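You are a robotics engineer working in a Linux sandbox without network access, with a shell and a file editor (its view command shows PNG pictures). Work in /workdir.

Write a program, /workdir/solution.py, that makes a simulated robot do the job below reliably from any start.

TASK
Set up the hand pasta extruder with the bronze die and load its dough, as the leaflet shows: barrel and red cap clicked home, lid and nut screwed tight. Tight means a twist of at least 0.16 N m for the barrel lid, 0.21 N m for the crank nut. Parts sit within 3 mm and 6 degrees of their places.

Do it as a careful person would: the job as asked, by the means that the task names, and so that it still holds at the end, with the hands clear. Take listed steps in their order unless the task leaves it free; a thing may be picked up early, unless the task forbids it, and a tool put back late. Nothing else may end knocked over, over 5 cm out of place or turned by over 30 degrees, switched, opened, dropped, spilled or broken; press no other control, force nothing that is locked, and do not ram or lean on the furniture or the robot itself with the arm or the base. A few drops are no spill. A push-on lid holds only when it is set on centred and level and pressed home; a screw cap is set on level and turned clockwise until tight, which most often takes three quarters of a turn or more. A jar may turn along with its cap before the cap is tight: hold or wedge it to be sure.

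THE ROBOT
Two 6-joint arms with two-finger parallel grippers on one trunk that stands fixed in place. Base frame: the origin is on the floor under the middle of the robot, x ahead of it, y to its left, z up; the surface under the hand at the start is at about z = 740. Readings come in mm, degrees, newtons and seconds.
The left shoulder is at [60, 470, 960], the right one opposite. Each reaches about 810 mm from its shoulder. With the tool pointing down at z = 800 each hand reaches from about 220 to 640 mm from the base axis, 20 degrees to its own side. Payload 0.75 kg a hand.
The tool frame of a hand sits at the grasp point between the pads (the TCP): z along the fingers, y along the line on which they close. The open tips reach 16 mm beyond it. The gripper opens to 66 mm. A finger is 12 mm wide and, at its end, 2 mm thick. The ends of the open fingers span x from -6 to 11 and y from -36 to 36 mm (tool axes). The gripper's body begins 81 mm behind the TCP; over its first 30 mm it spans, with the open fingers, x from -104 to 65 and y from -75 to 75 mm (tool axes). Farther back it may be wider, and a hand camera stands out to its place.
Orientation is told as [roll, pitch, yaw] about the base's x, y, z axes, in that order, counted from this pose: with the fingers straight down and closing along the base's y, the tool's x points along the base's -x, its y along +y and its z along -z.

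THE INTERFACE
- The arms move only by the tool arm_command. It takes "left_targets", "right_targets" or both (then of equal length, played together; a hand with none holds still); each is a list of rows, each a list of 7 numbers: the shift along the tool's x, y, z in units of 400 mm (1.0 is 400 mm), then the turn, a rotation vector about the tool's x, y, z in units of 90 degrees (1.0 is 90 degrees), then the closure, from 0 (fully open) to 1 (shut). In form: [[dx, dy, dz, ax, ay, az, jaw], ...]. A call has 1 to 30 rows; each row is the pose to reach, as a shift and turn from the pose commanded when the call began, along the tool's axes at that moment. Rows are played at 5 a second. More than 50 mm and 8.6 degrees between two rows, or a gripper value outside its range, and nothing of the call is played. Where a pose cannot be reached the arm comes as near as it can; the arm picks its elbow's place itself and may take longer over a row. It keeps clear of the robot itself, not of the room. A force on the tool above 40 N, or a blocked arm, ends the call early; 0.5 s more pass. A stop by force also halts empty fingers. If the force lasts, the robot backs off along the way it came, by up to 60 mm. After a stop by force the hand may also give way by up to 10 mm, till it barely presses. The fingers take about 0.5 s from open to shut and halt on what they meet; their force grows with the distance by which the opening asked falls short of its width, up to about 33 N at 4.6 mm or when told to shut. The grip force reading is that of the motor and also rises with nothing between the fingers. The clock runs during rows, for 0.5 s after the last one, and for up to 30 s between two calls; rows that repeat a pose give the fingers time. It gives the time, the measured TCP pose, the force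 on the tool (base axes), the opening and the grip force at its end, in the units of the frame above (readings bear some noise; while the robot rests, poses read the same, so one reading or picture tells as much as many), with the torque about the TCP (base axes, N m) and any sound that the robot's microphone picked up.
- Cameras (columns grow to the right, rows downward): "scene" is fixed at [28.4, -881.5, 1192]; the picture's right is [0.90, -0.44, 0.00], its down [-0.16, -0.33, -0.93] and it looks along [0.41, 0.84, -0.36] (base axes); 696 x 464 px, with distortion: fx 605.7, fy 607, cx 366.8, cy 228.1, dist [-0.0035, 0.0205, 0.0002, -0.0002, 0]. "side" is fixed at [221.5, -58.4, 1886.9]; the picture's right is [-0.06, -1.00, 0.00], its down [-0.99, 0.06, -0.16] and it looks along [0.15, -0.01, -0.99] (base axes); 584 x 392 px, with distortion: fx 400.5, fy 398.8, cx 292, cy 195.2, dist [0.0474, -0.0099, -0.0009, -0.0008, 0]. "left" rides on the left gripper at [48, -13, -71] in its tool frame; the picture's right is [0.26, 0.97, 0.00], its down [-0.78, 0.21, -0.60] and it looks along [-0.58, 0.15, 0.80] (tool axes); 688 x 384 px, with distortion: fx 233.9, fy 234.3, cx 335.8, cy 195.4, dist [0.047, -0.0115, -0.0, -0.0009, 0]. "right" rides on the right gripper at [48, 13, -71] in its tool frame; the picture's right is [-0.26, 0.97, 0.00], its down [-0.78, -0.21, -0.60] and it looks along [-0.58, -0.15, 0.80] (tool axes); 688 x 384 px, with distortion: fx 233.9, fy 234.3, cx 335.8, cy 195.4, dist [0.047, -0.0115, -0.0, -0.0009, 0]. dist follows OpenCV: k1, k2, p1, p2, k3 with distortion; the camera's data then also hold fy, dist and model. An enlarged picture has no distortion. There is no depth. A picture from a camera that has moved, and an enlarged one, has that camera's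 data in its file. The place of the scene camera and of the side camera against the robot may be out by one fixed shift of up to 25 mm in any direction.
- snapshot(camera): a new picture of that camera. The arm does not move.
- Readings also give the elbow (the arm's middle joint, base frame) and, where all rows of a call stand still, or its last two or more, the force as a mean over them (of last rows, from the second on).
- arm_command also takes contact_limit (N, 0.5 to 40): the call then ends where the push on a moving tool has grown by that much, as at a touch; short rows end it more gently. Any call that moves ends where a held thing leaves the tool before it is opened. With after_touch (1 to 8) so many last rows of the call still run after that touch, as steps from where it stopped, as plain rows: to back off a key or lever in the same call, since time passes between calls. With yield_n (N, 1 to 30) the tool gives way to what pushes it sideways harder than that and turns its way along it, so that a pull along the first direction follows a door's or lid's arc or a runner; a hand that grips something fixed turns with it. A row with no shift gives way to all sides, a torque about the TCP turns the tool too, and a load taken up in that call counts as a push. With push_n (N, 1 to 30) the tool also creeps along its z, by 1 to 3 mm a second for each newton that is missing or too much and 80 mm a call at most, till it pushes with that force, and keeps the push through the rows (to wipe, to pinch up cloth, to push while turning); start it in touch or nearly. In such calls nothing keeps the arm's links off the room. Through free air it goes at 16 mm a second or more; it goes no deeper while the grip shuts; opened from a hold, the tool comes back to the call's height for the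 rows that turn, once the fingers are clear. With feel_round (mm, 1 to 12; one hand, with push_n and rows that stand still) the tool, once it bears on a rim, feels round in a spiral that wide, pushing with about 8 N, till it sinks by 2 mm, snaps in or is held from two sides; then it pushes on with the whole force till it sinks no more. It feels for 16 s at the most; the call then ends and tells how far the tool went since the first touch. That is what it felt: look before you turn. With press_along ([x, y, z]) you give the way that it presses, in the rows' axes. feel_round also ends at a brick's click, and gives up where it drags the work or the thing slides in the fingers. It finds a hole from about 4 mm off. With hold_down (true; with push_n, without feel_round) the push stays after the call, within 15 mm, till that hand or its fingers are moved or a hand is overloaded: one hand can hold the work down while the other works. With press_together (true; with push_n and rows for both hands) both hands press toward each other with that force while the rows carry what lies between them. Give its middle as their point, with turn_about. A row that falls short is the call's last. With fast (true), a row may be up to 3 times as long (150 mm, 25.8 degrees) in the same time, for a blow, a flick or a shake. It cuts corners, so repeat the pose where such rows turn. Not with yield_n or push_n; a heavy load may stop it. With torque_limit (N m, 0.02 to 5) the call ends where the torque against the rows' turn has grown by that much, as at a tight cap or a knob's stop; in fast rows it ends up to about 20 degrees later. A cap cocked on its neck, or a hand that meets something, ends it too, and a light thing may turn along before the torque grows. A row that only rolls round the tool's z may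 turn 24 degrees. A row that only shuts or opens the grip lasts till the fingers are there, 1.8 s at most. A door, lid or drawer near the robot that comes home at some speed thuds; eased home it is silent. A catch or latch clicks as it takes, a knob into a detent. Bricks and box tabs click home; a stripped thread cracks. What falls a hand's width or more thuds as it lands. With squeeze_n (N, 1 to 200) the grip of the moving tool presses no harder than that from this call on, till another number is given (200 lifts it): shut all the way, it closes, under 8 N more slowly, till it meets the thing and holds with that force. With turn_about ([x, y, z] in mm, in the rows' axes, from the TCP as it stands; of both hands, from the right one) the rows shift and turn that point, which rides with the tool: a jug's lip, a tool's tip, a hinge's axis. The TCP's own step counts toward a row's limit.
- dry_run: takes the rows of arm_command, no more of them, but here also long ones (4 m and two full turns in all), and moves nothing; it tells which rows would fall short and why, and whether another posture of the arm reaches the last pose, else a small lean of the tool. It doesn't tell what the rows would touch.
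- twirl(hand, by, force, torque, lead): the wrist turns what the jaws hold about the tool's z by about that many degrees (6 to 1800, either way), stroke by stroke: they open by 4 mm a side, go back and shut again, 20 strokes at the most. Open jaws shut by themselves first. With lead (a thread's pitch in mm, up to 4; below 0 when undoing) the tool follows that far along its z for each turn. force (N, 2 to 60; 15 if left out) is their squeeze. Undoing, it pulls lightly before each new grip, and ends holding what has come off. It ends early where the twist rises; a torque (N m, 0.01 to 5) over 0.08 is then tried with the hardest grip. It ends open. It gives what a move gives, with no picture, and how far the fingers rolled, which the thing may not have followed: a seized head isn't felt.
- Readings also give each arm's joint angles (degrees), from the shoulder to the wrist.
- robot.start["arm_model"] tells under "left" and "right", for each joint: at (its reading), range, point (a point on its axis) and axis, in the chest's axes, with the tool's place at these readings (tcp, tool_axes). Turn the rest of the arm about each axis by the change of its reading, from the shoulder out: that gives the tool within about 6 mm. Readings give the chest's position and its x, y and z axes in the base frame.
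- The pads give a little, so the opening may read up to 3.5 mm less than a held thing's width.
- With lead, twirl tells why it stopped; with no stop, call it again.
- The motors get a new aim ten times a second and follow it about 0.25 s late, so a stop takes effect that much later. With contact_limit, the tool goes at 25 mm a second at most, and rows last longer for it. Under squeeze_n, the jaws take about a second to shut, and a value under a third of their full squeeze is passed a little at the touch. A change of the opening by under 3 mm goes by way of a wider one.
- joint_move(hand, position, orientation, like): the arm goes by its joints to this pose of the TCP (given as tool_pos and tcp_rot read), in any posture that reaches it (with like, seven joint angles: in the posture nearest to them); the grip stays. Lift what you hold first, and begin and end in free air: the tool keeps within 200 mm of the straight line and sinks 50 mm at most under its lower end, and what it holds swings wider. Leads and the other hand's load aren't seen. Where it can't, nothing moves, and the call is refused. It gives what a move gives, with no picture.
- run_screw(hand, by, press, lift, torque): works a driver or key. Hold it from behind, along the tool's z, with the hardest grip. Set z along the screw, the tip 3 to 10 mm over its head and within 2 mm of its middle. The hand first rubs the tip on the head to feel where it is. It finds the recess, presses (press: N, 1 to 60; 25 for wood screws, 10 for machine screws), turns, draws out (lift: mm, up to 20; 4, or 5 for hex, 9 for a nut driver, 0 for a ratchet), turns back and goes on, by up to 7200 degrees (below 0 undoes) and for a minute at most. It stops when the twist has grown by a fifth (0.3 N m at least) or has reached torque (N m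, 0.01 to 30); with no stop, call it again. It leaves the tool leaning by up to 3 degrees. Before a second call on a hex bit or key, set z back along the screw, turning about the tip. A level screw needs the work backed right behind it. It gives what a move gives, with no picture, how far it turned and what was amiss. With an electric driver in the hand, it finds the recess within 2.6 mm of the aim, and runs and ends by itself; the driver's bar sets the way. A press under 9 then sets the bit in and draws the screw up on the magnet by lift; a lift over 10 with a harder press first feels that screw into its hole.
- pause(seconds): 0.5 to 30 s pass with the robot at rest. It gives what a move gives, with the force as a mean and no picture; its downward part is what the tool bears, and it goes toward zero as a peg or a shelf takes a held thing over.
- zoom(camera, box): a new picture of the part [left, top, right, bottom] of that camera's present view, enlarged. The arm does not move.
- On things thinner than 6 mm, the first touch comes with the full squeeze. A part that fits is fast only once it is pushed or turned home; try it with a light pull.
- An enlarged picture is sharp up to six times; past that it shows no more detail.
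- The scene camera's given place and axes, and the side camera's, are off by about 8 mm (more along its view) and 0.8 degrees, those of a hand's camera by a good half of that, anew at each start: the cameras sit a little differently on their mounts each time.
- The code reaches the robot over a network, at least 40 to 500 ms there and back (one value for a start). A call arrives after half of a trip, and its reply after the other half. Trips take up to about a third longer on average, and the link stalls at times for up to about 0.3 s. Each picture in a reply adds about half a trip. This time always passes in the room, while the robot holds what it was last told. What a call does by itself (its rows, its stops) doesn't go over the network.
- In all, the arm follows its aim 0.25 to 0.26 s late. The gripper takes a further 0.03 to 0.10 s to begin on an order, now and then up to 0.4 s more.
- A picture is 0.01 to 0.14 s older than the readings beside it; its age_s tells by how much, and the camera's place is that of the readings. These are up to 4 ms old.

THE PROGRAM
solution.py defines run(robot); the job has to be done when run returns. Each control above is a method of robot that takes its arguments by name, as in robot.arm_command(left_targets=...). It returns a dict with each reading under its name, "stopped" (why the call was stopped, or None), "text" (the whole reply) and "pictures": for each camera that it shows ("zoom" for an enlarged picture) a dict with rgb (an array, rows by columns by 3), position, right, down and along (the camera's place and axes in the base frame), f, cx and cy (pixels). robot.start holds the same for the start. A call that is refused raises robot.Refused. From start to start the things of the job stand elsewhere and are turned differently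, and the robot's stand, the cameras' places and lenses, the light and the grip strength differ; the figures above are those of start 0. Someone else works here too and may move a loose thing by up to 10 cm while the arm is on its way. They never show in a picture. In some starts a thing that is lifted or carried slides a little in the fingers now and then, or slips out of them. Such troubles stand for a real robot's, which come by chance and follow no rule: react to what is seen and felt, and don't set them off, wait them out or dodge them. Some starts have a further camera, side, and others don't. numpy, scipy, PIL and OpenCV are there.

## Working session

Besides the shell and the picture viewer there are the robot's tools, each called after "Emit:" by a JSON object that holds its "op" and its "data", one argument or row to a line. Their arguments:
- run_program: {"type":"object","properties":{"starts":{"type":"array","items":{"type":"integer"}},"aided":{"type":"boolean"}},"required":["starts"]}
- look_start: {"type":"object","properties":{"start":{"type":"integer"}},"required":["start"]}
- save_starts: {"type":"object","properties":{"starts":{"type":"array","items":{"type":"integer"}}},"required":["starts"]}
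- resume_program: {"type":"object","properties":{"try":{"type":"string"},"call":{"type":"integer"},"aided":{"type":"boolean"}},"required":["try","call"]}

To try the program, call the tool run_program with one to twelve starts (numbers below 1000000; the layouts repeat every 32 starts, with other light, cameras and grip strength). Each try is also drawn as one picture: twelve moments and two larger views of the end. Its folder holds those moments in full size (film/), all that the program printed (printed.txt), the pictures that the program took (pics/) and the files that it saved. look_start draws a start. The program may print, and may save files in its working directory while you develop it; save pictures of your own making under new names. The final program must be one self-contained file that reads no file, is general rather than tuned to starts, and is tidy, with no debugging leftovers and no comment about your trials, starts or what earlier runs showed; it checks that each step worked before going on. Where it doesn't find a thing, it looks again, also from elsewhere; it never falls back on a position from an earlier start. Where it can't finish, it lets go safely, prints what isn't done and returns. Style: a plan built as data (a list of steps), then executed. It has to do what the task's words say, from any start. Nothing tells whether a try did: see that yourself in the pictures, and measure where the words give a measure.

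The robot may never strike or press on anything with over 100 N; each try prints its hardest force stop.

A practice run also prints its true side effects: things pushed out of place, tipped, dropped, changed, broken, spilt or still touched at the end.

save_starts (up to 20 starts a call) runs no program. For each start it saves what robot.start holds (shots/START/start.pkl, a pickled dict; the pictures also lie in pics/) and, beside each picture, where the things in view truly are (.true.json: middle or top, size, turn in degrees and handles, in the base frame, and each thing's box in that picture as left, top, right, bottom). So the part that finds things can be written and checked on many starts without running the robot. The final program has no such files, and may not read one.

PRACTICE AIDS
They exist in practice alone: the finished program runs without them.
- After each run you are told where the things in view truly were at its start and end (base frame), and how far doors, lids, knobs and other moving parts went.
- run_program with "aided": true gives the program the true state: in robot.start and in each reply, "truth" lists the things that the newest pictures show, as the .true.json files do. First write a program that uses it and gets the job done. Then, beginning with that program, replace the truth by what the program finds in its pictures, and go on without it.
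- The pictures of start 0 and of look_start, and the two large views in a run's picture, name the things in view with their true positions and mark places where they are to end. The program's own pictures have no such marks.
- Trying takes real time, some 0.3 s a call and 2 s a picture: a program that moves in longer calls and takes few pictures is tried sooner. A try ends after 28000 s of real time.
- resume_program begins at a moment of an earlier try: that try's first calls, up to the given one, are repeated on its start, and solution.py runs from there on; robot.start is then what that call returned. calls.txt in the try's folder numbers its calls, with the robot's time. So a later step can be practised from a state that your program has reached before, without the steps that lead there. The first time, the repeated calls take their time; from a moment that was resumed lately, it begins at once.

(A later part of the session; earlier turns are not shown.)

```bash
cd /workdir && cat src/50_parts.py src/60_hand.py
```

```text
# ---------------------------------------------------------------- the parts

TILTS = np.arange(-150, 151, 5.0)
ALL_ROUND = np.arange(0, 360, 15.0)


class Grip:
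    """A place at which a part is held: tool poses in the part's frame, by tilt and heading.

    The fingertips reach `past` mm beyond the place, but stay above the height `low`.
    """

    def __init__(self, place, width, headings=ALL_ROUND, past=7.0, low=-99.0, squeeze=200, cost=0.0, play=6.0):
        self.place, self.width, self.squeeze, self.cost = np.array(place, float), width, squeeze, cost
        self.opening = min(width + 2 * play, 66.0)
        self.poses = pointing(place, np.array(headings, float), TILTS[:, None]) @ shift(-2, 0, past - 16)
        lowest = carry(self.poses, [(-4, 0, 16), (8, 0, 16)])[..., 2].min(-1)
        self.poses[..., 2, 3] += np.maximum(low - lowest, 0)


class Kind:
    """A sort of thing. `period` is the turn about its axis after which it looks the same; 0 if it is round."""

    def __init__(self, colour, solids, period, *grips):
        self.colour, self.shape, self.period, self.grips = colour, Shape(*solids), period, grips
        cells = self.shape.skin // np.clip(self.shape.radius / 6, 7, 14)
        self.probes = self.shape.skin[np.unique(cells, axis=0, return_index=True)[1]]

    def twins(self, pose):
        """All poses that look like this one."""
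        return pose @ turn("z", np.arange(0, 360, self.period or 5))


def peg(r, low, high, bevel, at=np.eye(4)):
    return Lathe([(0, low), (r, low), (r, high - bevel), (r - bevel, high), (0, high)], at)


def tube(inner, outer, low, high, at=np.eye(4)):
    return Lathe([(inner, low), (outer, low), (outer, high), (inner, high)], at)


POST = shift(0, 87.9)
HOPPER = shift(64)
HANDLE = shift(85.8)
DIE = Lathe([(0, 0), (23.8, 0), (24.4, 0.6), (24.4, 7.4), (6.4, 7.8), (6.4, 20.7), (5.3, 21.8), (0, 21.8)])
BOW = [(6.6, 0, 2.1), (24.2, -30, 2.1), (103.7, -30, 2.1), (131, 0, 2.1)]

KINDS = {
    "stand": Kind("slate", [
        rounded_box((-80, 100), (-100, 112), (2.7, 14.6), 4.5),
        rounded_box((58, 91.6), (-19.9, 19.9), (9, 91.1), 3.9),
        Lathe([(20.6, 65.7), (33.9, 65.7), (33.9, 91), (26.7, 91), (25.5, 90.4), (25.5, 69.4), (20.6, 69.4)]),
        box((29, 60), (-14.9, 14.9), (69.9, 88.6)),
        Lathe([(0, 14.6), (7.9, 14.6), (7.9, 52.2), (4, 52.2), (4, 82.3), (3, 83.3), (0, 83.3)], POST),
        box((-71.4, 49.7), (52, 57.8), (14.6, 19.1)),
        box((-71.4, 49.7), (-57.8, -52), (14.6, 19.1))], 360),
    "pan": Kind("plain", [
        Lathe([(0, 0), *arc(3.9, 4.3, 4.3, -90, 0), (8.2, 20), (7, 20), *arc(5, 3.5, 2, 0, -90), (0, 1.5)],
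              half=(41.8, 56.7))], 180,
        *[Grip((0, y, 12), 2, (0, 180), low=5) for y in (-64, 64)],
        *[Grip((x, y, 12), 2, (90, 270), low=5, cost=1.5) for x in (-49, 49) for y in (-40, 40)]),
    "wire arm": Kind("plain", [
        tube(4.3, 8.9, 0.4, 19.7), peg(7.4, 0.2, 23.8, 2, shift(134.6)),
        *[rod(a, b, 2.3) for a, b in zip(BOW, BOW[1:])], unseen(rod(BOW[0], BOW[-1], 0.5))], 360,
        Grip((0, 0, 10), 17.8, past=6, low=3)),
    "die": Kind("bronze", [DIE], 0, Grip((0, 0, 16), 12.8, past=5, low=10, play=4)),
    "steel die": Kind("plain", [DIE], 0),
    "cap": Kind("red", [peg(8.4, 0.4, 16.1, 2)], 0, Grip((0, 0, 9), 17, past=6, low=3)),
    "barrel": Kind("pale", [
        Lathe([(20.2, 0), (24, 0), (24.9, 0.9), (24.9, 15.2), (31.1, 15.2), (31.1, 20.3), (25, 20.3), (25, 150),
               (20.2, 150)]),
        Lathe([(0, 27), (20.8, 27), (20.8, 105), (17.3, 105), (17.3, 30), (0, 30)], HOPPER),
        Hull([(x, y, z) for y in (-12.3, 12.3) for x, z in ((22, 22.8), (47, 22.8), (22, 60.6), (47, 86.2))])], 360,
        Grip((0, 0, 130), 50, past=10, play=8)),
    "funnel": Kind("pale", [
        Lathe([(21.6, 0.4), (24.6, 0.4), (24.6, 8), (29.6, 36), (26.4, 36), (17.4, 8), (21.6, 8)], crease=60)], 0,
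        Grip((0, 0, 34), 57, past=10)),
    "auger": Kind("plain", [
        tube(0, 7, 0, 155.1), box((-4.7, 4.7), (-4.7, 4.7), (155.1, 175.6)), peg(2.7, 175.6, 188.8, 1),
        Flight(19.2, 4.3, 125.8, 24, 0, 2), box((-18, 18), (-2, 2), (0, 4)), box((-2, 2), (-18, 18), (0, 4))], 90,
        Grip((0, 0, 148), 14)),
    "lid": Kind("pale", [
        Lathe([(26, 0.5), (29.5, 0.5), (29.5, 17.6), (11.9, 17.8), (11.9, 29.7), (7.7, 29.7), (7.7, 13), (26, 13)])], 0,
        Grip((0, 0, 10), 59, past=8, low=3)),
    "crank": Kind("plain", [
        tube(0, 10.9, 0, 21.6), box((8, 95.2), (-6.4, 6.4), (16, 21.7)),
        Lathe([(0, 21.7), (9.4, 21.7), (10.9, 23.7), (10.9, 61.7), (6.9, 65.7), (0, 65.7)], HANDLE)], 360,
        Grip((85.8, 0, 42), 21.8)),
    "nut": Kind("black", [Lathe([(0, 0.4), (14.1, 0.4), (14.1, 13.4), (11, 18), (0, 18)], crease=30)], 0,
                Grip((0, 0, 8), 28, past=9, low=2.5)),
    "ball": Kind("yellow", [Lathe([(0, 0), *arc(0, 15.3, 15.5, -75, 75, 11), (0, 30.6)])], 0,
                 Grip((0, 0, 15), 31, past=4, squeeze=8, play=4)),
    "pusher": Kind("pale", [
        Lathe([(0, 0), (14.6, 0), (16.1, 1.5), (16.1, 5.6), (0, 5.6)]), tube(0, 16.1, 40.5, 44.7),
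        box((-15.5, 15.5), (-1.5, 1.5), (5.6, 40.5)), box((-1.5, 1.5), (-15.5, 15.5), (5.6, 40.5)),
        box((-6, 6), (-8, 8), (44.7, 54)), tube(14.4, 20.7, -5.9, 5.9, shift(z=72) @ turn("y", 90))], 180,
        Grip((0, 0, 88), 12, (90, 270), past=10), Grip((0, 0, 72), 41.4, (0, 180), cost=1)),
    "board": Kind("floury", [box((-55, 55), (-35, 35), (0, 8))], 180),
    "block": Kind("beech", [box((-85, 85), (-38, 38), (0, 20))], 180),
    "leaflet": Kind("plain", [Hull([(x, y, z) for y in (-230, 230) for x, z in ((0, 0), (150, 266), (300, 0))], 6)], 360),
    "wall": Kind("plain", [Hull(list(itertools.product((-700, 700), (0, 100), (0, 900))), 200)], 360),
}


class Part(Body):
    """A thing on the table; its name ends with that of its kind."""

    def __init__(self, name, pose):
        self.kind = KINDS.get(name) or KINDS[name.split()[-1]]
        super().__init__(self.kind.shape, pose, name=name)

    @property
    def points(self):
        return carry(self.pose, self.kind.probes)
# ---------------------------------------------------------------- a hand

def finger_section(z):
    """The x and y ranges of the finger that lies on the +y side of shut jaws."""
    t = (16 - z) / 56
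    return (-4 - 16 * t, 8 + 16 * t), (0.3 + 2.2 * t, 2.2 + 19.8 * t)


FINGERS = [Shape(Hull([(x, side * y, z) for z in (16, -70) for x, y in itertools.product(*finger_section(z))], 3))
           for side in (1, -1)]
FINGER_SPHERES = np.array([(x, np.mean(ys), z, 0.55 * np.ptp(ys))
                           for z in (15, 12, 8, 3, -3, -10, -19, -30, -44, -62) for xs, ys in [finger_section(z)]
                           for x in np.linspace(xs[0] + 0.45 * np.ptp(ys), xs[1] - 0.45 * np.ptp(ys), 3)])
PALM = Spheres([(x, y, -98, 24) for x in (-9, 9) for y in (-58, -29, 0, 29, 58)],
               [(x, y, -85, 15) for x in (34, 54) for y in (-13, 13)],
               [(x, 0, z, 32) for x in (-45, -80) for z in (-116, -135)],
               [(0, 0, z, 46) for z in (-135, -165, -200)])
FOREARM = Spheres([(0, 0, z, 48) for z in range(0, 300, 40)])
UPPER_ARM = Spheres([(0, 0, z, 70) for z in (150, 220, 290)])
PLATFORM = Body(Shape(Hull(list(itertools.product((0, 162), (-580, 580), (785, 835))), 200)), np.eye(4))
SELF_BERTH = 22.0    # the robot halts a move that comes nearer to its own body
DOWN = np.array([0, 0, -1.0, 0, 0, 0])


def paced(count):
    """Fractions of a way that take about so many rows, with a soft start and end."""
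    rows = np.arange(int(count) + 3) + 1.0
    speeds = np.minimum(np.minimum(rows, rows[::-1]), 3)
    return np.cumsum(speeds) / speeds.sum()


class Hand:
    """One arm with its gripper and camera. Paths are arrays of joint readings; poses are true ones."""

    GIVE = np.array([1.33, 0.216, 0.252, 0.735, 1.55, 5.5])    # degrees for each N m

    def __init__(self, cell, side):
        self.cell, self.side = cell, side
        self.linkage = Linkage(cell.robot.start, side)
        self.lens = cell.robot.start["pictures"][side]
        self.frame = np.array(self.lens["rgb"].shape[1::-1], float)
        self.tool = Body(PALM, np.eye(4), name=side + " hand")
        self.limbs = [Body(shape, np.eye(4), name=side + " arm") for shape in (UPPER_ARM, FOREARM)]
        self.fingers = [Body(shape, np.eye(4), self.tool, side + " finger") for shape in FINGERS]
        self.camera = Body(None, np.eye(4), self.tool)
        self.bodies = [self.tool, *self.limbs, *self.fingers]
        self.held, self.grip, self.aim, self.jaw = None, None, None, 0.0
        self.trim, self.trim_doubt = np.zeros((6, 3)), np.zeros((6, 3, 3)) + np.diag([0.02, 0.003, 0.05])
        self.read(cell.robot.start)

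    @property
    def other(self):
        return next(hand for hand in self.cell.hands if hand is not self)

    def read(self, reply):
        self.reply = {key[len(self.side) + 1:]: value for key, value in reply.items() if key.startswith(self.side)}
        self.joints = self.linkage.solve(inv(self.linkage.shoulder) @ read_pose(reply, self.side))
        self.width = self.reply["gripper_width"]
        self.update()

    def ghost(self, pose):
        """The bodies that the arm would fill with its tool at another pose."""
        links = self.linkage.links(np.nan_to_num(self.linkage.joints(pose)))
        return [Body(FOREARM, links[2]), Body(PALM, pose), *[Body(f.shape, pose @ f.local) for f in self.fingers]]

    def update(self):
        links = self.linkage.links(self.joints)
        self.limbs[0].pose, self.limbs[1].pose, self.tool.pose = links[1], links[2], links[5]
        self.camera.local = self.linkage.mount()
        self.fingers[0].local, self.fingers[1].local = shift(y=self.width / 2), shift(y=-self.width / 2)

    # ---- moving

    def sync(self):
        """Gives the arm a known aim at which it rests where it is; rows count from that aim."""
        self.aim = self.joints - self.linkage.sag(self.joints)[0] - self.trim[:, 0]
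        pose = self.linkage.shoulder @ self.linkage.frames(self.aim)[-1]
        angles = Rotation.from_matrix(pose[:3, :3] @ DOWNWARD).as_euler("xyz", degrees=True)
        self.cell.call("joint_move", hand=self.side, position=pose[:3, 3].tolist(), orientation=angles.tolist(),
                       like=self.reply["joint angles"])

    def send(self, aims, **options):
        if self.aim is None:
            self.sync()
        for k in range(0, len(aims), 30):
            steps = inv(self.linkage.frames(self.aim)[-1]) @ self.linkage.frames(aims[k:k + 30])[-1]
            spins = Rotation.from_matrix(steps[:, :3, :3]).as_rotvec(degrees=True)
            rows = np.c_[steps[:, :3, 3] / 400, spins / 90, np.full(len(steps), self.jaw)]
            reply = self.cell.call("arm_command", **{self.side + "_targets": rows.tolist()}, **options)
            if reply["stopped"]:
                self.sync()
                raise Stopped(reply["stopped"])
            self.aim = aims[k:k + 30][-1]

    def follow(self, path, wrench=None, **options):
        """Follows a path, leading each joint by its friction. A wrench (N, N m) is exerted on the way."""
        path = np.array(path)
        ways, last = [np.zeros(6)], self.joints
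        for row in path:
            moves = np.abs(row - last) > 0.02
            ways.append(np.where(moves, np.sign(row - last), ways[-1]))
            last = np.where(moves, row, last)
        hang, stick = np.linspace(self.linkage.sag(path[0]), self.linkage.sag(path[-1]), len(path)).transpose(1, 0, 2)
        rests = path - hang * (1 + self.trim[:, 2]) - self.trim[:, 0]
        aims = rests + ways[1:] * (stick + self.trim[:, 1])
        aims = np.vstack([aims, aims[-1], aims[-1]])
        if wrench is not None:
            levers = self.linkage.jacobian(path[-1], carry(self.linkage.tool(path[-1]), self.tip))
            ramp = middles(norm(wrench), 4.0)
            shares = np.r_[ramp, np.ones(len(aims)), ramp[::-2]]
            aims = np.pad(aims, ((len(ramp), len(ramp[::2])), (0, 0)), "edge")
            aims += np.outer(shares, (wrench * np.repeat([np.degrees(0.001), 1], 3)) @ levers * self.GIVE)
        q0 = self.joints  #dev
        self.send(np.vstack([aims, rests[-1]]), **options)
        record('moves', (self.side, q0, path[-6:], len(path), ways[-1], aims[-1], rests[-1], self.joints, self.held and self.held.name, wrench, self.trim.copy(), sys._getframe(2).f_code.co_name, sys._getframe(3).f_code.co_name))  #dev
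        return ways[-1]

    def learn(self, misses, ways):
        """Corrects each joint's rest, friction and sag by where a free move ended."""
        effects = np.c_[np.ones(6), -ways, self.linkage.sag(self.joints)[0]]
        for miss, effect, trim, doubt in zip(misses, effects, self.trim, self.trim_doubt):
            if effect[1]:
                gain = doubt @ effect / (effect @ doubt @ effect + 0.04)
                trim += gain * np.clip(miss, -0.5, 0.5)
                doubt -= np.outer(gain, effect @ doubt)

    @property
    def tip(self):
        """The point that has to be exact, in the tool's frame: a held part's foot, or the fingertips."""
        return self.held.local[:3, 3] if self.held else np.array([0, 0, 9.0])

    @property
    def softness(self):
        """The matrix that tells by how many mm the fingertips yield to a force in N."""
        levers = self.linkage.jacobian(self.joints, carry(self.tool.pose, self.tip))[:3]
        return levers * self.GIVE @ levers.T * np.degrees(0.001)

    def trace(self, poses, rows, wrench=None, **options):
        """Moves the tool through closely spaced poses in so many rows, but slower where a joint has to hurry."""
        path = self.linkage.joints(poses)
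        steps = np.abs(np.diff(path, axis=0)).max(1)
        if self.linkage.slack(path)[1:].min() < min(-3, self.linkage.slack(path[0]) - 1) or not steps.max() < 30:
            raise Trouble(f"the {self.side} arm does not reach")
        times = np.r_[0, np.cumsum(np.maximum(steps / 9, (rows + 0.01) / len(steps)))]
        when = times[-1] * paced(times[-1])
        self.follow(np.array([np.interp(when, times, joint) for joint in path.T]).T, wrench, **options)

    def glide(self, goal, pace=12.0, wrench=None):
        """Goes straight to a pose, by `pace` mm a row."""
        step = gap(self.tool.pose, goal)
        poses = np.array([nudged(self.tool.pose, step * share) for share in np.linspace(0, 1, 40)])
        self.trace(poses, max(norm(step[:3]) / pace, norm(step[3:]) / 5), wrench)

    def travel(self, goal):
        """Goes to a posture by a way that is clear."""
        path = []
        for start, end in itertools.pairwise(self.way_to(goal)):
            poses = self.linkage.tool(np.linspace(start, end, 9))
            steps = np.array([gap(a, b) for a, b in itertools.pairwise(poses)])
            rows = 8 * max(norm(steps[:, :3], axis=1).max() / 36, norm(steps[:, 3:], axis=1).max() / 7)
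            path += list(start + np.outer(paced(max(rows, np.abs(end - start).max() / 9)), end - start))
        ways = self.follow(path)
        if not self.held:
            self.learn(self.joints - goal, ways)
        if np.abs(self.joints - goal).max() > 2.5:
            self.sync()
            raise Trouble(f"the {self.side} arm fell short")

    def open(self, width=66.0):
        if self.jaw != 1 - width / 66:
            self.jaw = 1 - width / 66
            self.wait(3)

    def shut(self, squeeze):
        self.jaw = 1.0
        self.wait(5, squeeze_n=squeeze)

    def wait(self, rows, **options):
        if self.aim is None:
            self.sync()
        self.send(np.tile(self.aim, (rows, 1)), **options)

    # ---- keeping clear

    def room(self, path, things=None, width=None, floor=None):
        """For each posture, how near the arm and its load come to the things (30 mm at most).

        With a width, the hand is taken to be empty and that far open.
        """
        links = self.linkage.links(np.nan_to_num(path))
        finger = FINGER_SPHERES + [0, (width or self.width) / 2, 0, 0]
        tool = [PALM.rows, finger, finger * [1, -1, 1, 1]]
        if self.held and not width:
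            tool.append(np.pad(carry(self.held.local, self.held.kind.probes), ((0, 0), (0, 1))))
        if things is None:
            things, floor = self.cell.but(self.held) + self.other.bodies, self.cell.floor
        places, sizes = np.array([thing.middle for thing in things]), np.array([t.shape.radius for t in things])
        berths = [0 if isinstance(thing, Part) else SELF_BERTH for thing in things]
        room = np.full(len(path), 30.0)
        for link, rows in [(links[2], FOREARM.rows)] + [(links[5], rows) for rows in tool]:
            group = Spheres(rows)
            centres = carry(link, group.centres)
            room = np.minimum(room, (centres[..., 2] - group.radii).min(1) - (floor or 0))
            near = cdist(carry(link, [group.middle])[:, 0], places) < sizes + berths + group.radius + 30
            for thing, berth, which in zip(things, berths, near.T):
                if which.any():
                    away = thing.shape.distance(carry(inv(thing.pose), centres[which].reshape(-1, 3))) - berth
                    room[which] = np.minimum(room[which], (away.reshape(which.sum(), -1) - group.radii).min(1))
        return np.where(self.linkage.slack(path) < -3, -99, room)

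    def way_to(self, goal, margin=15.0):
        """Postures from here to the goal between which the arm keeps clear."""
        random = self.cell.random
        ends = np.array([self.joints, goal])
        tight = np.minimum(self.room(ends), margin) - 1
        detours = random.uniform([-25, -35, -25, -15, -10, -20], [25, 0, 30, 15, 10, 20], (150, 6))
        detours[:, 4] -= detours[:, 1] + detours[:, 2]
        shares = np.clip(random.uniform(-0.5, 1.5, (150, 1)), 0, 1)
        detours = ends[0] + shares * (goal - ends[0]) + detours * random.uniform(0.1, 1.2, (150, 1))
        weights = np.array([1, 1, 0.7, 0.35, 0.35, 0.2])

        def clear(a, b):
            path = np.linspace(a, b, int(norm((b - a) * weights) / 1.2) + 3)
            need = np.minimum((tight + 0.7 * cdist(path * weights, ends * weights)).min(1), margin)
            return all((self.room(path[k::4]) >= need[k::4]).all() for k in (2, 0, 1, 3) if k < len(path))

        if clear(*ends):
            return ends
        nodes = np.r_[ends, detours[(self.room(detours) > margin) & (self.linkage.slack(detours) > 0)]]
        lengths, passed = cdist(nodes * weights, nodes * weights) + 6, set()
        for _ in range(600):
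            total, before = dijkstra(lengths, indices=1, return_predecessors=True)
            if np.isinf(total[0]):
                break
            way = [0]
            while way[-1] != 1:
                way.append(before[way[-1]])
            for a, b in itertools.pairwise(way):
                if (a, b) not in passed and not clear(nodes[a], nodes[b]):
                    lengths[a, b] = lengths[b, a] = np.inf
                    break
                passed.add((a, b))
            else:
                return nodes[way]
        raise Trouble(f"no clear way for the {self.side} arm")

    def strain(self, path):
        """How awkward postures are; infinite where out of reach."""
        slack = self.linkage.slack(path)
        cost = (np.maximum(12 - slack, 0) / 8) ** 2 + (path[..., 3] / 130) ** 2 + (path[..., 5] / 200) ** 2
        return np.where(slack > 0, cost, np.inf)

    # ---- looking

    def pixels(self, points):
        """Where points of the camera's frame lie in its own, distorted picture."""
        flat = np.clip(points[:, :2] / np.maximum(points[:, 2:], 10), -1.6, 1.6)
        spread = (flat ** 2).sum(1, keepdims=True)
        flat = flat * (1 + self.lens["dist"][0] * spread + self.lens["dist"][1] * spread ** 2)
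        return [self.lens["cx"], self.lens["cy"]] + self.lens["f"] * flat

    def zoom(self, points=None, border=6.0):
        """A view that just takes in the points with a border in mm; without points, all that the camera sees."""
        low, high = np.zeros(2), self.frame
        if points is not None:
            local, border = carry(inv(self.camera.pose), points), np.array([border, border, 0])
            low, high = np.clip([self.pixels(local - border).min(0), self.pixels(local + border).max(0)], low, high)
            half = np.maximum(high - low, self.frame / 6) / 2
            middle = np.clip((low + high) / 2, half, self.frame - half)
            low, high = middle - half, middle + half
        frame = np.clip([low, high], 0, self.frame).round(1).ravel().tolist()
        picture = self.cell.robot.zoom(camera=self.side, box=frame)["pictures"]["zoom"]
        robot = [Body(body.shape, body.pose) for body in self.fingers + self.other.bodies]
        return View(picture, Body(None, self.camera.pose), robot + self.cell.things)

    def vantage(self, points, distance, slope, across=None, unlike=(), ignore=(), avoid=()):
        """A clear posture from which the camera sees the points, at about this distance and downward slope.

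        A view at right angles to the direction `across` is preferred, and a posture `unlike` the given ones.
        """
        heading, tilt, roll, ahead, aside, scale = self.cell.random.uniform(
            [-180, -45, -1, 10, -10, 0.85], [180, 80, 1, 38, 10, 2.2], (8000, 6)).T
        poses = pointing((0, 0, 0), heading, tilt, roll * (45 if slope < 65 else 170))
        sights = (poses @ turn("y", -ahead) @ turn("x", aside))[:, :3, 2]
        eyes = (points.min(0) + points.max(0)) / 2 - sights * distance * scale[:, None]
        poses[:, :3, 3] = eyes - (poses @ self.camera.local)[:, :3, 3]
        postures = self.linkage.joints(poses)
        costs = self.strain(postures) + ((np.degrees(np.arcsin(-sights[:, 2])) - slope) / 15) ** 2 + 2 * scale
        postures = np.nan_to_num(postures)
        costs += np.abs(postures - self.joints).max(1) / 90
        if across is not None:
            costs += 4 * (sights @ unit(across)) ** 2
        if len(unlike):
            costs += 200 / (cdist(postures, unlike).min(1) + 10)
        best = np.argsort(costs)[:min(200, np.isfinite(costs).sum())]
        things = self.cell.but() + self.other.bodies + list(avoid)
        best = best[self.room(postures[best], things, floor=self.cell.floor) > 15][:40] if len(best) else best
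        if not len(best):
            raise Trouble(f"no place to look from for the {self.side} hand")
        screens = [thing for thing in self.cell.things + self.other.bodies if thing not in ignore]
        some = points[::len(points) // 40 + 1]
        choice, least = None, np.inf
        for k in best:
            if costs[k] < least:
                fingers = [Body(finger.shape, poses[k] @ finger.local) for finger in self.fingers]
                pixels = self.pixels(carry(inv(poses[k] @ self.camera.local), some))
                outside = ((pixels < 12) | (pixels > self.frame - 12)).any(1)
                cost = costs[k] + 12 * (outside | screened(some, eyes[k], screens + fingers)).mean()
                choice, least = (k, cost) if cost < least else (choice, least)
        return postures[choice]


class Cell:
    """The robot and all that is known about the things in front of it."""

    def __init__(self, robot):
        self.robot, self.things, self.heard = robot, [], ""
        self.floor = TABLE + 210    # the hands stay above the tallest part until all parts are found
        self.random = np.random.default_rng(0)
        self.hands = [Hand(self, "left"), Hand(self, "right")]

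    def __getitem__(self, name):
        return next((thing for thing in self.things if thing.name == name), None)

    def but(self, *left_out):
        """All that is in the way, apart from the arms and the given things."""
        return [thing for thing in self.things if thing not in left_out] + [PLATFORM]

    def call(self, name, **arguments):
        reply = getattr(self.robot, name)(**arguments)
        for hand in self.hands:
            hand.read(reply)
        self.heard += "".join(line for line in reply["text"].splitlines() if line.startswith("heard"))
        return reply
```

```bash
cd /workdir && cat src/70_finding.py src/75_parts_finding.py src/80_handling.py src/90_plan.py
```

```text
# ---------------------------------------------------------------- finding things

OVERLOOKS = [((300, 140, 1080), (-22, -6, 10, 26)), ((390, 400, 1070), (20, 4, -12, -27))]
PARKING = (290, 500, 1090)


def own_side(hand, place):
    return np.multiply(place, [1, 1 if hand.side == "left" else -1, 1])


def park(hand):
    posture = hand.linkage.joints(pointing(own_side(hand, PARKING), 0, 10))
    if np.abs(posture - hand.joints).max() > 5:
        hand.travel(posture)


def overlook(hand):
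    """Wide views of the table from above, each with the posture in which it was taken."""
    shots = []
    for place, tilts in OVERLOOKS:
        for tilt in tilts:
            pose = pointing(own_side(hand, place), 0, tilt)
            hand.travel(hand.linkage.solve(inv(hand.linkage.shoulder) @ pose))
            shots.append((hand.joints, Palette(hand.zoom())))
    return shots


def sight_stand(hand, guess):
    """The stand's pose as this hand sees it, the camera's pose against it, and the covariance of that."""
    stand, known = Part("stand", guess), len(hand.linkage.sightings)
    view = hand.zoom(stand.points, 20 if known > 2 else 50)
    view.screens = [screen for screen in view.screens if screen.name != "stand"]
    spot = places(stand.kind, np.eye(4), [Palette(view)], stand.middle, 70, 1)[0][1] @ shift(*stand.shape.middle)
    yaws = [bearing(guess[:, 0])] if known else sorted(wrap(bearing(spot[:, 0]) + np.arange(0, 360, 90)), key=abs)
    believed = view.camera.pose
    for dx, dy, yaw in itertools.product((0, -18, 18), (0, -18, 18), yaws):
        stand.pose = shift(dx, dy) @ shift(*spot[:3, 3]) @ turn("z", yaw) @ shift(*-stand.shape.middle)
        view.camera.pose = believed
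        fit([(view, stand)], {stand: loose(15, 8, 2, 8)}, (16, 10, 6))
        level = shift(*stand.pose[:2, 3], TABLE) @ turn("z", bearing(stand.pose[:, 0]))
        stand.pose, view.camera.pose = level, level @ inv(stand.pose) @ believed
        spread = fit([(view, stand)], {view.camera: loose(30, 30, 5, 5)}, (5, 3, 1.5, 0.8), 600)[view.camera]
        if Outline(view, stand, 600).support() > 0.62:
            return stand.pose, view.camera.pose, 4 * spread
    raise Trouble("the stand is not made out")


def calibrate(hand, shots):
    """Finds the stand and looks at it from several postures to learn the arm's errors."""
    cell, linkage = hand.cell, hand.linkage
    guesses = [pose for _, pose in places(KINDS["stand"], np.eye(4), [palette for _, palette in shots], count=3)]
    for attempt in range(16):
        stand = cell["stand"] if linkage.sightings else Part("stand", guesses[attempt // 2 % 3])
        visited = [joints for joints, _, _ in linkage.sightings]
        hand.travel(hand.vantage(stand.points, 360, 55, ignore=cell.things, unlike=visited))
        try:
            seen, camera, spread = sight_stand(hand, stand.pose)
        except Trouble:
            continue
        if not cell["stand"]:
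            cell.things.append(Part("stand", seen))
        linkage.calibrate(hand.joints, cell["stand"].pose @ inv(seen) @ camera, spread)
        hand.update()
        if len(linkage.sightings) == 7:
            return
    raise Trouble("the stand is not found")


def get_bearings(cell):
    """Surveys the table and calibrates both arms. Returns the survey's palettes."""
    shots = {}
    for hand in cell.hands:
        park(hand.other)
        shots[hand] = overlook(hand)
        calibrate(hand, shots[hand])
    left, right = (hand.linkage.base()[:2, 3] for hand in cell.hands)
    drawn = np.mean([hand.linkage.shoulder[:2, 3] for hand in cell.hands], 0)
    correction = shift(*drawn) @ turn("z", 90 - bearing(left - right)) @ shift(*-(left + right) / 2)
    cell["stand"].pose = correction @ cell["stand"].pose
    for hand in cell.hands:
        hand.linkage.recentre(correction)
        hand.update()
        for joints, palette in shots[hand]:
            palette.view.camera.pose = hand.linkage.tool(joints) @ hand.linkage.mount()
    return [palette for hand in cell.hands for _, palette in shots[hand]]
ON_TABLE = (8, 0.7, 0.2, 8)
IN_HAND = (3, 3, 4, 4)


def doubt(part, across, up, tip, spin):
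    """The covariance of a part's pose; a round part is kept from turning about its axis."""
    covariance = loose(across, up, tip, spin)
    if not part.kind.period:
        axis = part.pose[:3, 2]
        keep = np.eye(3) - 0.999 * (np.eye(3) if part.kind is KINDS["ball"] else np.outer(axis, axis))
        covariance[3:, 3:] = keep @ covariance[3:, 3:] @ keep
    return covariance


def sight(hand, part, play):
    """Looks at a part from where the hand is and corrects its pose. Tells whether it was seen there."""
    view, before = hand.zoom(part.points, 12), part.pose
    fit([(view, part)], {part: doubt(part, *play)}, (8, 5, 3, 1.5, 0.8)[play[0] < 5:])
    support = Outline(view, part).support()
    log('  sight', part.name, gap(before, part.pose), support, hand.width); show('sight' + part.name, [view], [part])  #dev
    if support < 0.6:
        part.pose = before
    return support >= 0.6


def find_again(cell, part):
    raise Trouble(f"the {part.name} is not found")
# ---------------------------------------------------------------- choosing grips

STAND_OFF = 70.0
RETREAT = np.array([shift(z=-back) for back in np.linspace(0, STAND_OFF, 15)])
LIFT = np.array([shift(z=15), shift(z=50)])
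EASY = 9.0    # the effort above which a part had better be set down and taken anew


def effort(hand, part, pose, way, grip, tools):
    """What it costs to take or leave the part at a pose, for tool poses in its frame; infinite if it cannot be done.

    `way` lists the shifts by which the held part passes on its way from that pose.
    """
    empty = [pose @ tools @ shift(z=-back) for back in (0, 8, 20, 40, STAND_OFF)]
    postures = hand.linkage.joints(np.array(empty + [step @ pose @ tools for step in way]))
    costs = hand.strain(postures).max(0) + (lean(empty[0] @ turn("x", 180)) / 60) ** 2
    costs[np.ptp(postures, axis=0).max(-1) > 60] = np.inf
    room, ghost = np.full(costs.shape, 30.0), [Part(part.name, pose)]
    for k, batch in enumerate(postures):
        fit_so_far = np.isfinite(costs) & (room > 1)
        if fit_so_far.any():
            free = hand.room(batch[fit_so_far], hand.cell.but(part), grip.opening)
            if k < len(empty):
                free = np.minimum(free, 4 * hand.room(batch[fit_so_far], ghost, grip.opening, TABLE) - 1)
            room[fit_so_far] = np.minimum(room[fit_so_far], free)
    return np.where(room > 1, costs + 8 / np.maximum(room, 1), np.inf)


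def efforts(cell, part, pose, way, alike=False):
    """The efforts for both hands and all grips; with `alike`, any pose that looks like this one will do."""
    table, period = {}, part.kind.period
    for hand, grip in itertools.product(cell.hands, part.kind.grips):
        twins = part.kind.twins(np.eye(4)) if alike and period else np.eye(4)[None]
        costs = effort(hand, part, pose, way, grip, twins[:, None, None] @ grip.poses).min(0)
        table[hand, grip] = costs.min(1, keepdims=True) if alike and not period else costs
    return table


def cheapest(taking, leaving):
    """The (cost, hand, grip, tool pose) that does best for both ends of a move."""
    choices = []
    for (hand, grip), costs in taking.items():
        costs = costs + leaving[hand, grip] + grip.cost
        best = np.unravel_index(costs.argmin(), costs.shape)
        choices.append((costs[best], hand, grip, grip.poses[best]))
    return min(choices, key=lambda choice: choice[0])


def best_twin(hand, goal, way):
    """Of the poses that look like the goal, the one to which the held part is brought most easily."""
    part = hand.held
    twins = part.kind.twins(np.eye(4))
    costs = effort(hand, part, goal, way, hand.grip, twins @ inv(part.local))
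    if np.isinf(costs.min()):
        postures = hand.linkage.joints(goal @ twins @ inv(part.local))
        costs = -np.minimum(hand.room(postures, hand.cell.but(part), hand.grip.opening), hand.linkage.slack(postures))
    return goal @ twins[costs.argmin()]


def free_spots(cell, part):
    """Roomy places on the table before the stand and to either side of it, where the part can be set down."""
    front = cell["stand"].pose[0, 3] - 245
    reach = norm((part.shape.high - part.shape.low)[:2]) / 2
    grid = np.array(list(itertools.product(np.arange(front + reach + 25, 520, 10), np.arange(-450, 451, 10.0))))
    others = np.concatenate([thing.points for thing in cell.things if thing is not part])
    room = cKDTree(others[:, :2]).query(grid)[0] - reach
    spots = []
    for wish in ((330, 0), (380, 130), (380, -130), (400, 280), (400, -280)):
        k = (np.minimum(room, 55) - 0.2 * norm(grid - wish, axis=1)).argmax()
        if room[k] > 12 and all(norm(grid[k] - spot) > 50 for spot in spots):
            spots.append(grid[k])
    return spots


def stopover(cell, part, taking, leaving):
    """The (effort, first move, pose) of the best way to the goal by way of a place on the table."""
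    best = (np.inf, None, None)
    yaws = np.arange(0, min(part.kind.period, 360) or 1, 45) if part.kind.period != 90 else [0]
    for spot, yaw in itertools.product(free_spots(cell, part), yaws):
        pose = shift(*spot, TABLE) @ turn("z", yaw) @ shift(*-part.shape.middle[:2])
        onward = cheapest(efforts(cell, part, pose, LIFT), leaving)[0]
        if onward < best[0]:
            move = cheapest(taking, efforts(cell, part, pose, LIFT, True))
            best = min(best, (move[0] + onward, move, pose), key=lambda choice: choice[0])
        if best[0] < EASY:
            break
    return best


# ---------------------------------------------------------------- handling a part

def go(hand, pose):
    """Takes the tool to a pose by a clear way; the other arm makes room if it has to."""
    posture = hand.linkage.joints(pose)
    try:
        if hand.room([posture], hand.other.bodies)[0] < 30 or norm(pose[:3, 3] - hand.other.tool.middle) < 270:
            raise Trouble("the other arm is in the way")
        hand.travel(posture)
    except Stopped:
        raise
    except Trouble:
        park(hand.other)
        hand.travel(posture)


def close_in(hand, pose, within=2.5):
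    """Moves the fingers along their length to a pose, and again with a corrected aim if they miss it."""
    offset = np.zeros(3)
    for attempt in range(3):
        if attempt:
            hand.glide(shift(*offset) @ pose @ shift(z=-25), 8)
        hand.glide(shift(*offset) @ pose, 8)
        miss = gap(hand.tool.pose, pose)[:3]
        log('  close in', miss)  #dev
        if norm(miss) < within + attempt:
            return
        offset += np.clip(0.6 * miss, -2.5, 2.5)
    raise Trouble(f"the {hand.side} hand does not get there")


def grasp(hand, part, grip):
    hand.shut(grip.squeeze)
    if not -5 < hand.width - grip.width < 2.5:
        raise Trouble(f"the {part.name} is not between the fingers")


def take(hand, part, grip, tool):
    """Lifts a part with the tool at a given pose in its frame, unless it is no longer where it was."""
    planned = part.pose @ tool
    go(hand, planned @ shift(z=-STAND_OFF))
    hand.open()
    if not sight(hand, part, ON_TABLE):
        find_again(hand.cell, part)
    moved = gap(planned, part.pose @ tool)
    log('take', part.name, hand.side, 'tilt', 180 - lean(tool), 'moved', moved)  #dev
    if norm(moved) > 8 or norm(gap(hand.tool.pose, planned)[:3]) > STAND_OFF + 15:
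        return False
    hand.open(grip.opening)
    close_in(hand, part.pose @ tool)
    grasp(hand, part, grip)
    hand.held, hand.grip = part, grip
    part.ride(hand.tool)
    part.local = shift(y=-carry(part.local, grip.place)[1]) @ part.local
    bring(hand, LIFT[-1] @ part.pose)
    check_hold(hand)
    return True


def bring(hand, pose, pace=8.0, wrench=None):
    """Moves the held part straight to a pose."""
    hand.glide(pose @ inv(hand.held.local), pace, wrench)


def check_hold(hand):
    """Measures how the part sits in the fingers."""
    part = hand.held
    if hand.width < hand.grip.width - 8 or not sight(hand, part, IN_HAND):
        raise Trouble(f"the {part.name} has slipped")


def release(hand):
    """Opens the fingers and draws them back."""
    if hand.held:
        hand.held.ride(None)
    hand.held = None
    hand.open(hand.grip.opening)
    poses = hand.tool.pose @ RETREAT
    slack = hand.linkage.slack(hand.linkage.joints(poses))
    hand.glide(poses[np.minimum.accumulate(slack) >= min(slack[0], -2)][-1], 10)


def set_down(hand, pose):
    part = hand.held
    pose = best_twin(hand, pose, LIFT)
    go(hand, LIFT[-1] @ pose @ inv(part.local))
    check_hold(hand)
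    bring(hand, shift(z=15) @ pose)
    bring(hand, shift(z=-2) @ pose, 3)
    log('  set down', gap(pose, part.pose))  #dev
    release(hand)
    part.pose = pose


def fetch(cell, part, goal, way):
    """Takes up a part in a grip in which it can be brought to the goal. Returns the hand."""
    leaving = efforts(cell, part, goal, way, True)
    for _ in range(8):
        taking = efforts(cell, part, part.pose, LIFT)
        move, pose = cheapest(taking, leaving), None
        log('fetch', part.name, move[0])  #dev
        if move[0] > EASY:
            cost, first, halfway = stopover(cell, part, taking, leaving)
            log('  stopover', cost, halfway is not None and (halfway[:2, 3], bearing(halfway[:, 0])))  #dev
            if cost < move[0]:
                move, pose = first, halfway
        if np.isinf(move[0]):
            raise Trouble(f"there is no way to grip the {part.name}")
        hand = move[1]
        if take(hand, part, *move[2:]):
            if pose is None:
                return hand
            set_down(hand, pose)
    raise Trouble(f"the {part.name} could not be taken")
# ---------------------------------------------------------------- the plan

PLAN = [
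    ("slide the pan under the ring", Put("pan", "stand", shift(-8.6, 0, 14.6) @ turn("z", 90), (4.5,), 55,
                                         way=[shift(z=18), shift(-50, 0, 18), shift(-105, 0, 20)])),
    ("hang the wire arm on the post", Put("wire arm", "stand", POST @ shift(z=52.2) @ turn("z", 164.5), (31.1,), 9)),
    ("lay the bronze die in the ring", Put("die", "stand", shift(z=69.3), (21.7,), 30)),
    ("click the red cap on the post", Put("cap", "stand", POST @ shift(z=72.6), (10.3,), 9, (6, 10, 14, 20))),
    ("click the barrel into the ring", Put("barrel", "stand", shift(z=77) @ turn("z", -90), (14,), 32, (12, 16, 20, 26))),
    ("set the funnel on the hopper", Put("funnel", "barrel", HOPPER @ shift(z=97), (8,), 25)),
    ("lower the auger into the barrel", Put("auger", "barrel", shift(z=14) @ turn("z", 135), (136,), 26)),
    ("set the lid on the barrel", Put("lid", "barrel", shift(z=147.1), (55, 29.5, 9), 30)),
    ("screw the lid tight", Screw("lid", 138.1, 3, 1050)),
    ("put the crank on the auger", Key("crank", "auger", shift(z=155.1), (33.7, 20.5), 11)),
    ("set the nut on the auger", Put("nut", "auger", shift(z=183.1), (5.3,), 14)),
    ("screw the nut tight", ScrewNut("nut", 176.7, 1, 2190)),
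    ("load the first dough ball", Load("first ball", 30)),
    ("load the second dough ball", Load("second ball", 59.5)),
    ("put the pusher on the dough", Put("pusher", "barrel", HOPPER @ shift(z=89), (44, 16), 26)),
]
```

```bash
cd /workdir && cat src/85_fitting.py
```

```text
# ---------------------------------------------------------------- fitting a part

HOVER = 14.0
CAMERA_DOUBT = loose(0.7, 0.7, 0.15, 0.15)
PLAY = {"barrel": loose(0.15, 0.15, 1, 1), "auger": loose(0.2, 0.15, 0.2, 4), "crank": loose(0.5, 0.3, 2, 3),
        "wire arm": loose(0.2, 0.2, 1, 4)}


def measure(cell, views, part=None, play=None, reaches=(4, 2, 1, 0.6)):
    """Fits all that is built so far, and one more part, to the views. Returns how well that part is confirmed."""
    built = [thing for thing in cell.things if cell["stand"] in thing.chain() or thing is part]
    free = {thing: PLAY[thing.name] for thing in built if thing.name in PLAY}
    free.update({view.camera: CAMERA_DOUBT for view in views})
    free[part] = doubt(part, *play)
    before = {b: b.pose for b in free}  #dev
    fit(list(itertools.product(views, built)), free, reaches)
    outlines = [Outline(view, part) for view in views]
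    support = np.average([line.support() for line in outlines], weights=[len(line.rows) + 0.1 for line in outlines])
    log('  measure', part.name, gap(before[part], part.pose), 'sup', support, 'lean', lean(cell['barrel'].pose) if cell['barrel'].rides else ''); show('m' + part.name, views, [part] + [b for b in built if b is not part])  #dev
    return support


class Put:
    """The step of putting a part on its seat, given in the frame of its base.

    `catches` are the heights over the seat at which it may catch on its way down; `radius` is that of the joint.
    A part that has to click is pressed with each of the `forces` until it does.
    """

    def __init__(self, part, base, seat, catches, radius, forces=(), way=None):
        self.names, self.seat, self.catches, self.radius, self.forces = (part, base), seat, catches, radius, forces
        self.way = np.array(way or [shift(z=catches[0] / 2), shift(z=catches[0] + 25)])

    @property
    def goal(self):
        return self.base.pose @ self.seat

    @property
    def height(self):
        return gap(self.goal, self.part.pose)[2]

    def joint(self, height):
        """Points round the place where the part's foot is at a given height."""
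        rim = [(self.radius, 0, height + z) for z in (-20, -5, 10, 25)]
        return carry(self.goal @ turn("z", ALL_ROUND[::2]), rim).reshape(-1, 3)

    def __call__(self, cell):
        self.cell, (self.part, self.base) = cell, (cell[name] for name in self.names)
        self.offer()
        self.insert()
        self.press()
        release(self.hand)
        self.verify()

    def offer(self):
        """Brings the part over its seat, with the other hand's camera looking on."""
        part = self.part
        self.hand = hand = fetch(self.cell, part, self.goal, self.way)
        self.seat = inv(self.base.pose) @ best_twin(hand, self.goal, self.way)
        tool = self.goal @ inv(part.local)
        go(hand, self.way[-1] @ tool)
        joint = self.joint(self.catches[-1])
        across = (joint.mean(0) - hand.camera.pose[:3, 3]) * [1, 1, 0]
        ghosts = hand.ghost(tool) + hand.ghost(tool @ shift(z=-STAND_OFF)) + hand.ghost(self.way[0] @ tool)
        hand.other.open()
        hand.other.travel(hand.other.vantage(joint, 200, 20, across, ignore=[part, self.base], avoid=ghosts))
        check_hold(hand)

    def views(self, points):
        """Views of the part and of some points from both hands."""
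        hand = self.hand
        views = [looker.zoom(np.r_[self.part.points, points], 8) for looker in (hand, hand.other)]
        if self.part.shape.radius > 45:
            views.append(hand.other.zoom(points, 8))
            views[-1].camera = views[-2].camera
        return views

    def gauge(self):
        """Measures the held part against those that it is to join."""
        views = self.views(np.r_[self.joint(self.height), self.joint(self.catches[-1])])
        if measure(self.cell, views, self.part, IN_HAND) < 0.55:
            raise Trouble(f"the {self.part.name} has slipped")

    def insert(self):
        """Lowers the part past each place where it may catch; where it does, lifts it and aims anew."""
        hand, part, offset = self.hand, self.part, np.zeros(3)
        bring(hand, self.goal @ shift(z=self.catches[0] + HOVER), 6)
        for catch in self.catches:
            self.gauge()
            for attempt in range(12):
                if self.height < catch - 2.5:
                    break
                if attempt:
                    bring(hand, shift(*offset) @ self.goal @ shift(z=catch + HOVER), 6)
                    self.gauge()
                bring(hand, shift(*offset) @ self.goal @ shift(z=catch - 9), 3)
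                miss = gap(self.goal @ shift(z=self.height), part.pose)
                log('  peck', catch, self.height, miss, 'offset', offset)  #dev
                offset[:2] = np.clip(offset[:2] - 0.5 * miss[:2], -3, 3)
            else:
                raise Trouble(f"the {part.name} does not go on")
        if self.height > 1:
            bring(hand, self.goal @ shift(z=-1), 4)
        log('  down', gap(self.goal, part.pose))  #dev

    def press(self):
        for force in self.forces:
            if "snap" in self.cell.heard:
                break
            bring(self.hand, self.goal, 3, force * DOWN)
            log('  press', force, gap(self.goal, self.part.pose))  #dev

    def verify(self):
        part = self.part
        part.ride(self.base)
        part.local = self.seat
        support = measure(self.cell, self.views(self.joint(0)), part, (1, 2, 2, 3))
        off = gap(self.goal, part.pose)
        log('  VERIFY', part.name, off, support, brief(part.name))  #dev
        if support < 0.55 or norm(off[:3]) > 2.2:
            part.ride(None)
            raise Trouble(f"the {part.name} is not on its seat")


class Key(Put):
    """The step of putting the crank on the auger's square, pointing to the left and toward the robot."""

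    def offer(self):
        seats = self.base.kind.twins(self.seat)
        self.seat = seats[np.abs(wrap(bearing((self.base.pose @ seats)[:, :, 0]) - 125)).argmin()]
        super().offer()


class Load(Put):
    """The step of letting a ball go just inside the funnel, so that it comes to lie at a given height in the hopper."""

    def __init__(self, part, height):
        super().__init__(part, "barrel", HOPPER @ shift(z=121), (12,), 26)
        self.rest = HOPPER @ shift(z=height)

    def insert(self):
        self.gauge()
        bring(self.hand, self.goal, 5)

    def verify(self):
        part, hand = self.part, self.hand
        part.ride(self.base)
        part.local = self.rest
        top = part.points[part.points[:, 2] > part.middle[2]]
        park(hand.other)
        hand.open()
        hand.travel(hand.vantage(top, 200, 90, ignore=[part]))
        support = measure(self.cell, [hand.zoom(top, 20)], part, (1.5, 2, 0.1, 0.1))
        log('  VERIFY', part.name, gap(self.base.pose @ self.rest, part.pose), support, true('ball'))  #dev
        if support < 0.5:
            part.ride(None)
            raise Trouble(f"the {part.name} is not in the hopper")


# ---------------------------------------------------------------- turning things

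def swing(hand, axis, tool, end, pace, **options):
    """Takes the tool, given in the frame `axis`, round that frame's z axis to an angle."""
    start = angle_of(hand, axis, tool, end)
    hand.trace(axis @ turn("z", np.linspace(start, end, 120)) @ tool, abs(end - start) / pace, **options)


def angle_of(hand, axis, tool, near):
    return near + wrap(bearing((inv(axis) @ hand.tool.pose @ inv(tool))[:, 0]) - near)


def workable(hand, path, things, opening):
    """Which postures of a path are in easy reach, clear of the things, and near the one before."""
    fine = hand.linkage.slack(path) > 4
    if fine.any():
        fine[fine] = hand.room(path[fine], things, opening) > 1
    fine[1:] &= ~(np.abs(np.diff(path, axis=0)).max(1) > 20)
    return fine


def lead(cell, part, knob, angle):
    """Takes a swinging part's knob loosely between the left fingers and leads it to an angle on the stand."""
    hand, stand = cell.hands[0], cell["stand"]
    axis = shift(*part.pose[:3, 3]) @ turn("z", bearing(stand.pose[:, 0]))
    start = angle + wrap(bearing((inv(axis) @ part.pose)[:, 0]) - angle)
    angles = np.linspace(start, angle, int(abs(start - angle) / 5) + 2)
    choices = []
    for heading, tilt in itertools.product((0, 165, 180, 195, 210), range(20, 76, 5)):
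        tool = pointing(knob.place, heading, tilt) @ shift(-2, 0, -4)
        paths = [hand.linkage.joints(axis @ turn("z", angles) @ tool @ shift(z=-back)) for back in (0, STAND_OFF)]
        if all(workable(hand, path, cell.but(part), knob.opening).all() for path in paths):
            choices.append((hand.strain(np.array(paths)).max() - tilt / 20 + (wrap(heading, 180) / 25) ** 2, tool))
    if not choices:
        raise Trouble(f"the {part.name} cannot be led round")
    tool = min(choices, key=lambda choice: choice[0])[1]
    log('lead', start, 180 - lean(tool), bearing(tool[:, 2]))  #dev
    go(hand, axis @ turn("z", start) @ tool @ shift(z=-STAND_OFF))
    hand.grip = knob
    hand.open(knob.opening)
    close_in(hand, axis @ turn("z", start) @ tool, 4)
    hand.open(knob.width + 2)
    swing(hand, axis, tool, angle, 3)
    hub = part.rides if part.rides.name in PLAY else part
    hub.local = hub.local @ turn("z", angle - start)


class Screw:
    """The step of screwing the lid down, stroke by stroke. It runs freely for about `run` degrees."""

    FIRM = 0.55    # a reading of the twist in N m that leaves a good margin over the joints' friction

    def __init__(self, part, seat, pitch, run):
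        self.name, self.seat, self.pitch, self.run = part, seat, pitch, run

    def __call__(self, cell):
        self.cell, self.part = cell, cell[self.name]
        part, grip = self.part, self.part.kind.grips[0]
        self.hand, self.tool, low, high = self.prepare()
        hand, middle = self.hand, (low + high) / 2
        log('screw', hand.side, 180 - lean(self.tool), low, high)  #dev
        hand.travel(hand.linkage.joints(self.pose(middle) @ shift(z=-STAND_OFF)))
        hand.grip = grip
        hand.open(grip.opening)
        close_in(hand, self.pose(middle))
        while self.run > 10:
            self.regrip(high)
            angle = min(high - low, self.run)
            self.run -= angle
            try:
                swing(hand, self.axis, self.tool, high - angle, 7, torque_limit=0.45)
            except Stopped:
                self.run = min(self.run, 2 * angle)
            self.sink(angle)
            hand.open(grip.opening)
        self.tighten(low, high)
        swing(hand, self.axis, self.tool, middle, 7)
        release(hand)
        support = measure(cell, [hand.zoom(part.points, 25)], part, (0.1, 1.5, 0.1, 0.1))
        log('  VERIFY', part.name, part.local[2, 3] - self.seat, support, brief(part.name, 'auger', 'barrel'))  #dev
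        if support < 0.55 or abs(part.local[2, 3] - self.seat) > 2:
            raise Trouble(f"the {part.name} is not down")

    def prepare(self):
        stroke = self.best_stroke(self.cell.hands)
        park(stroke[0].other)
        return stroke

    @property
    def axis(self):
        return self.cell["stand"].pose @ shift(z=self.part.pose[2, 3] - TABLE)

    def pose(self, heading):
        return self.axis @ turn("z", heading) @ self.tool

    def sink(self, angle):
        self.part.local = shift(z=max(self.part.local[2, 3] - self.pitch * angle / 360, self.seat))

    def best_stroke(self, hands, avoid=()):
        """The hand, its tool pose and its lowest and highest heading for the best stroke round the part."""
        grip, headings, strokes = self.part.kind.grips[0], np.arange(-150, 151, 2.5), []
        for hand, tool in itertools.product(hands, grip.poses[(TILTS >= 30) & (TILTS <= 90), 0]):
            path = hand.linkage.joints(self.axis @ turn("z", headings) @ tool)
            fine = workable(hand, path, self.cell.but(self.part) + list(avoid), grip.opening)
            for first, last in np.flatnonzero(np.diff(np.r_[False, fine, False])).reshape(-1, 2) - [0, 1]:
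                way_in = self.axis @ turn("z", headings[(first + last) // 2]) @ tool @ RETREAT
                if workable(hand, hand.linkage.joints(way_in), self.cell.but(self.part), grip.opening).all():
                    worth = min(headings[last] - headings[first], 120) + lean(tool) / 4
                    strokes.append((worth, hand, tool, headings[first], headings[last]))
        if not strokes:
            raise Trouble(f"the {self.name} is out of reach")
        return max(strokes, key=lambda stroke: stroke[0])[1:]

    def regrip(self, heading):
        """Swings the open fingers round to a heading and shuts them on the part where it is seen."""
        hand, part = self.hand, self.part
        swing(hand, self.axis, self.tool, heading, 7)
        if measure(self.cell, [hand.zoom(part.points, 20)], part, (0.05, 0.1, 0.1, 0.1)) < 0.5:
            raise Trouble(f"the {part.name} is not on its thread")
        pose = shift(*(part.pose - self.axis)[:2, 3]) @ self.pose(heading)
        log('  stroke', self.run, gap(pose, hand.tool.pose)[:3], brief(part.name, 'auger'))  #dev
        if norm(gap(hand.tool.pose, pose)[:3]) > 3:
            hand.glide(pose @ shift(z=-20))
            close_in(hand, pose, 3)
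        grasp(hand, part, hand.grip)

    def tighten(self, low, high):
        """Turns on by small steps until the twist is firm."""
        hand = self.hand
        for _ in range(int(600 / (high - low))):
            self.regrip(high)
            for heading in np.arange(high - 4, low, -4):
                hand.glide(self.pose(heading))
                self.sink(4)
                hand.zoom(); log('  tighten', heading, hand.reply['torque'][2], hand.width, brief(self.name))  #dev
                if hand.reply["torque"][2] > self.FIRM:
                    hand.glide(self.pose(heading + 4))
                    return hand.open(hand.grip.opening)
            hand.open(hand.grip.opening)
        raise Trouble(f"the {self.name} does not get tight")


class ScrewNut(Screw):
    """The step of screwing the nut down while the other hand keeps the crank, and so the auger, from turning."""

    STIFF = 0.12    # N m; from this twist on it is some 100 degrees to the thread's end

    def __call__(self, cell):
        super().__call__(cell)
        release(self.hand.other)

    def prepare(self):
        left, right = self.cell.hands
        lead(self.cell, self.cell["crank"], CRANK_KNOB, 94)
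        return self.best_stroke([right], left.bodies)

    def tighten(self, low, high):
        """Turns on to the thread's end, where the fingers slide on the nut.

        The twist is told by how far the crank pushes the other hand aside. The turning hand pushes back
        with the same force, so that the barrel is not levered out of its ring.
        """
        hand, holder, crank = self.hand, self.hand.other, self.cell["crank"]
        rest, push = holder.tool.pose, -crank.pose[:3, 1]
        high = min(high, bearing(crank.pose[:, 0]) + 15)
        low, stiff = max(low, high - 55), 0
        for _ in range(int(900 / (high - low))):
            self.regrip(high)
            force = 0.0
            for heading in np.arange(high - 9, low, -9):
                hand.glide(shift(*hand.softness @ push * force) @ self.pose(heading))
                self.sink(9)
                yielded = gap(rest, holder.tool.pose)[:3] @ push / (push @ holder.softness @ push)
                force = np.clip(yielded + min(2 * yielded, 0.8), 0, 4)
                stiff += 9 * (force * HANDLE[0, 3] / 1000 > self.STIFF)
                hand.cell.robot.zoom(camera='scene',box=[0,0,696,464]); log('  tighten', heading, force * .086, stiff, hand.reply['torque'][2], hand.width, brief(self.name, 'auger'))  #dev
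                if hand.width < hand.grip.width - 2.2:
                    break
            hand.glide(self.pose(heading + 3 * force))
            hand.open(hand.grip.opening)
            if stiff > 140:
                return
        raise Trouble("the nut does not get tight")


CRANK_KNOB = Grip((86.5, 0, 42), 21.8, play=12)
WIRE_KNOB = Grip((134.6, 0, 12), 14.8, play=10)
```

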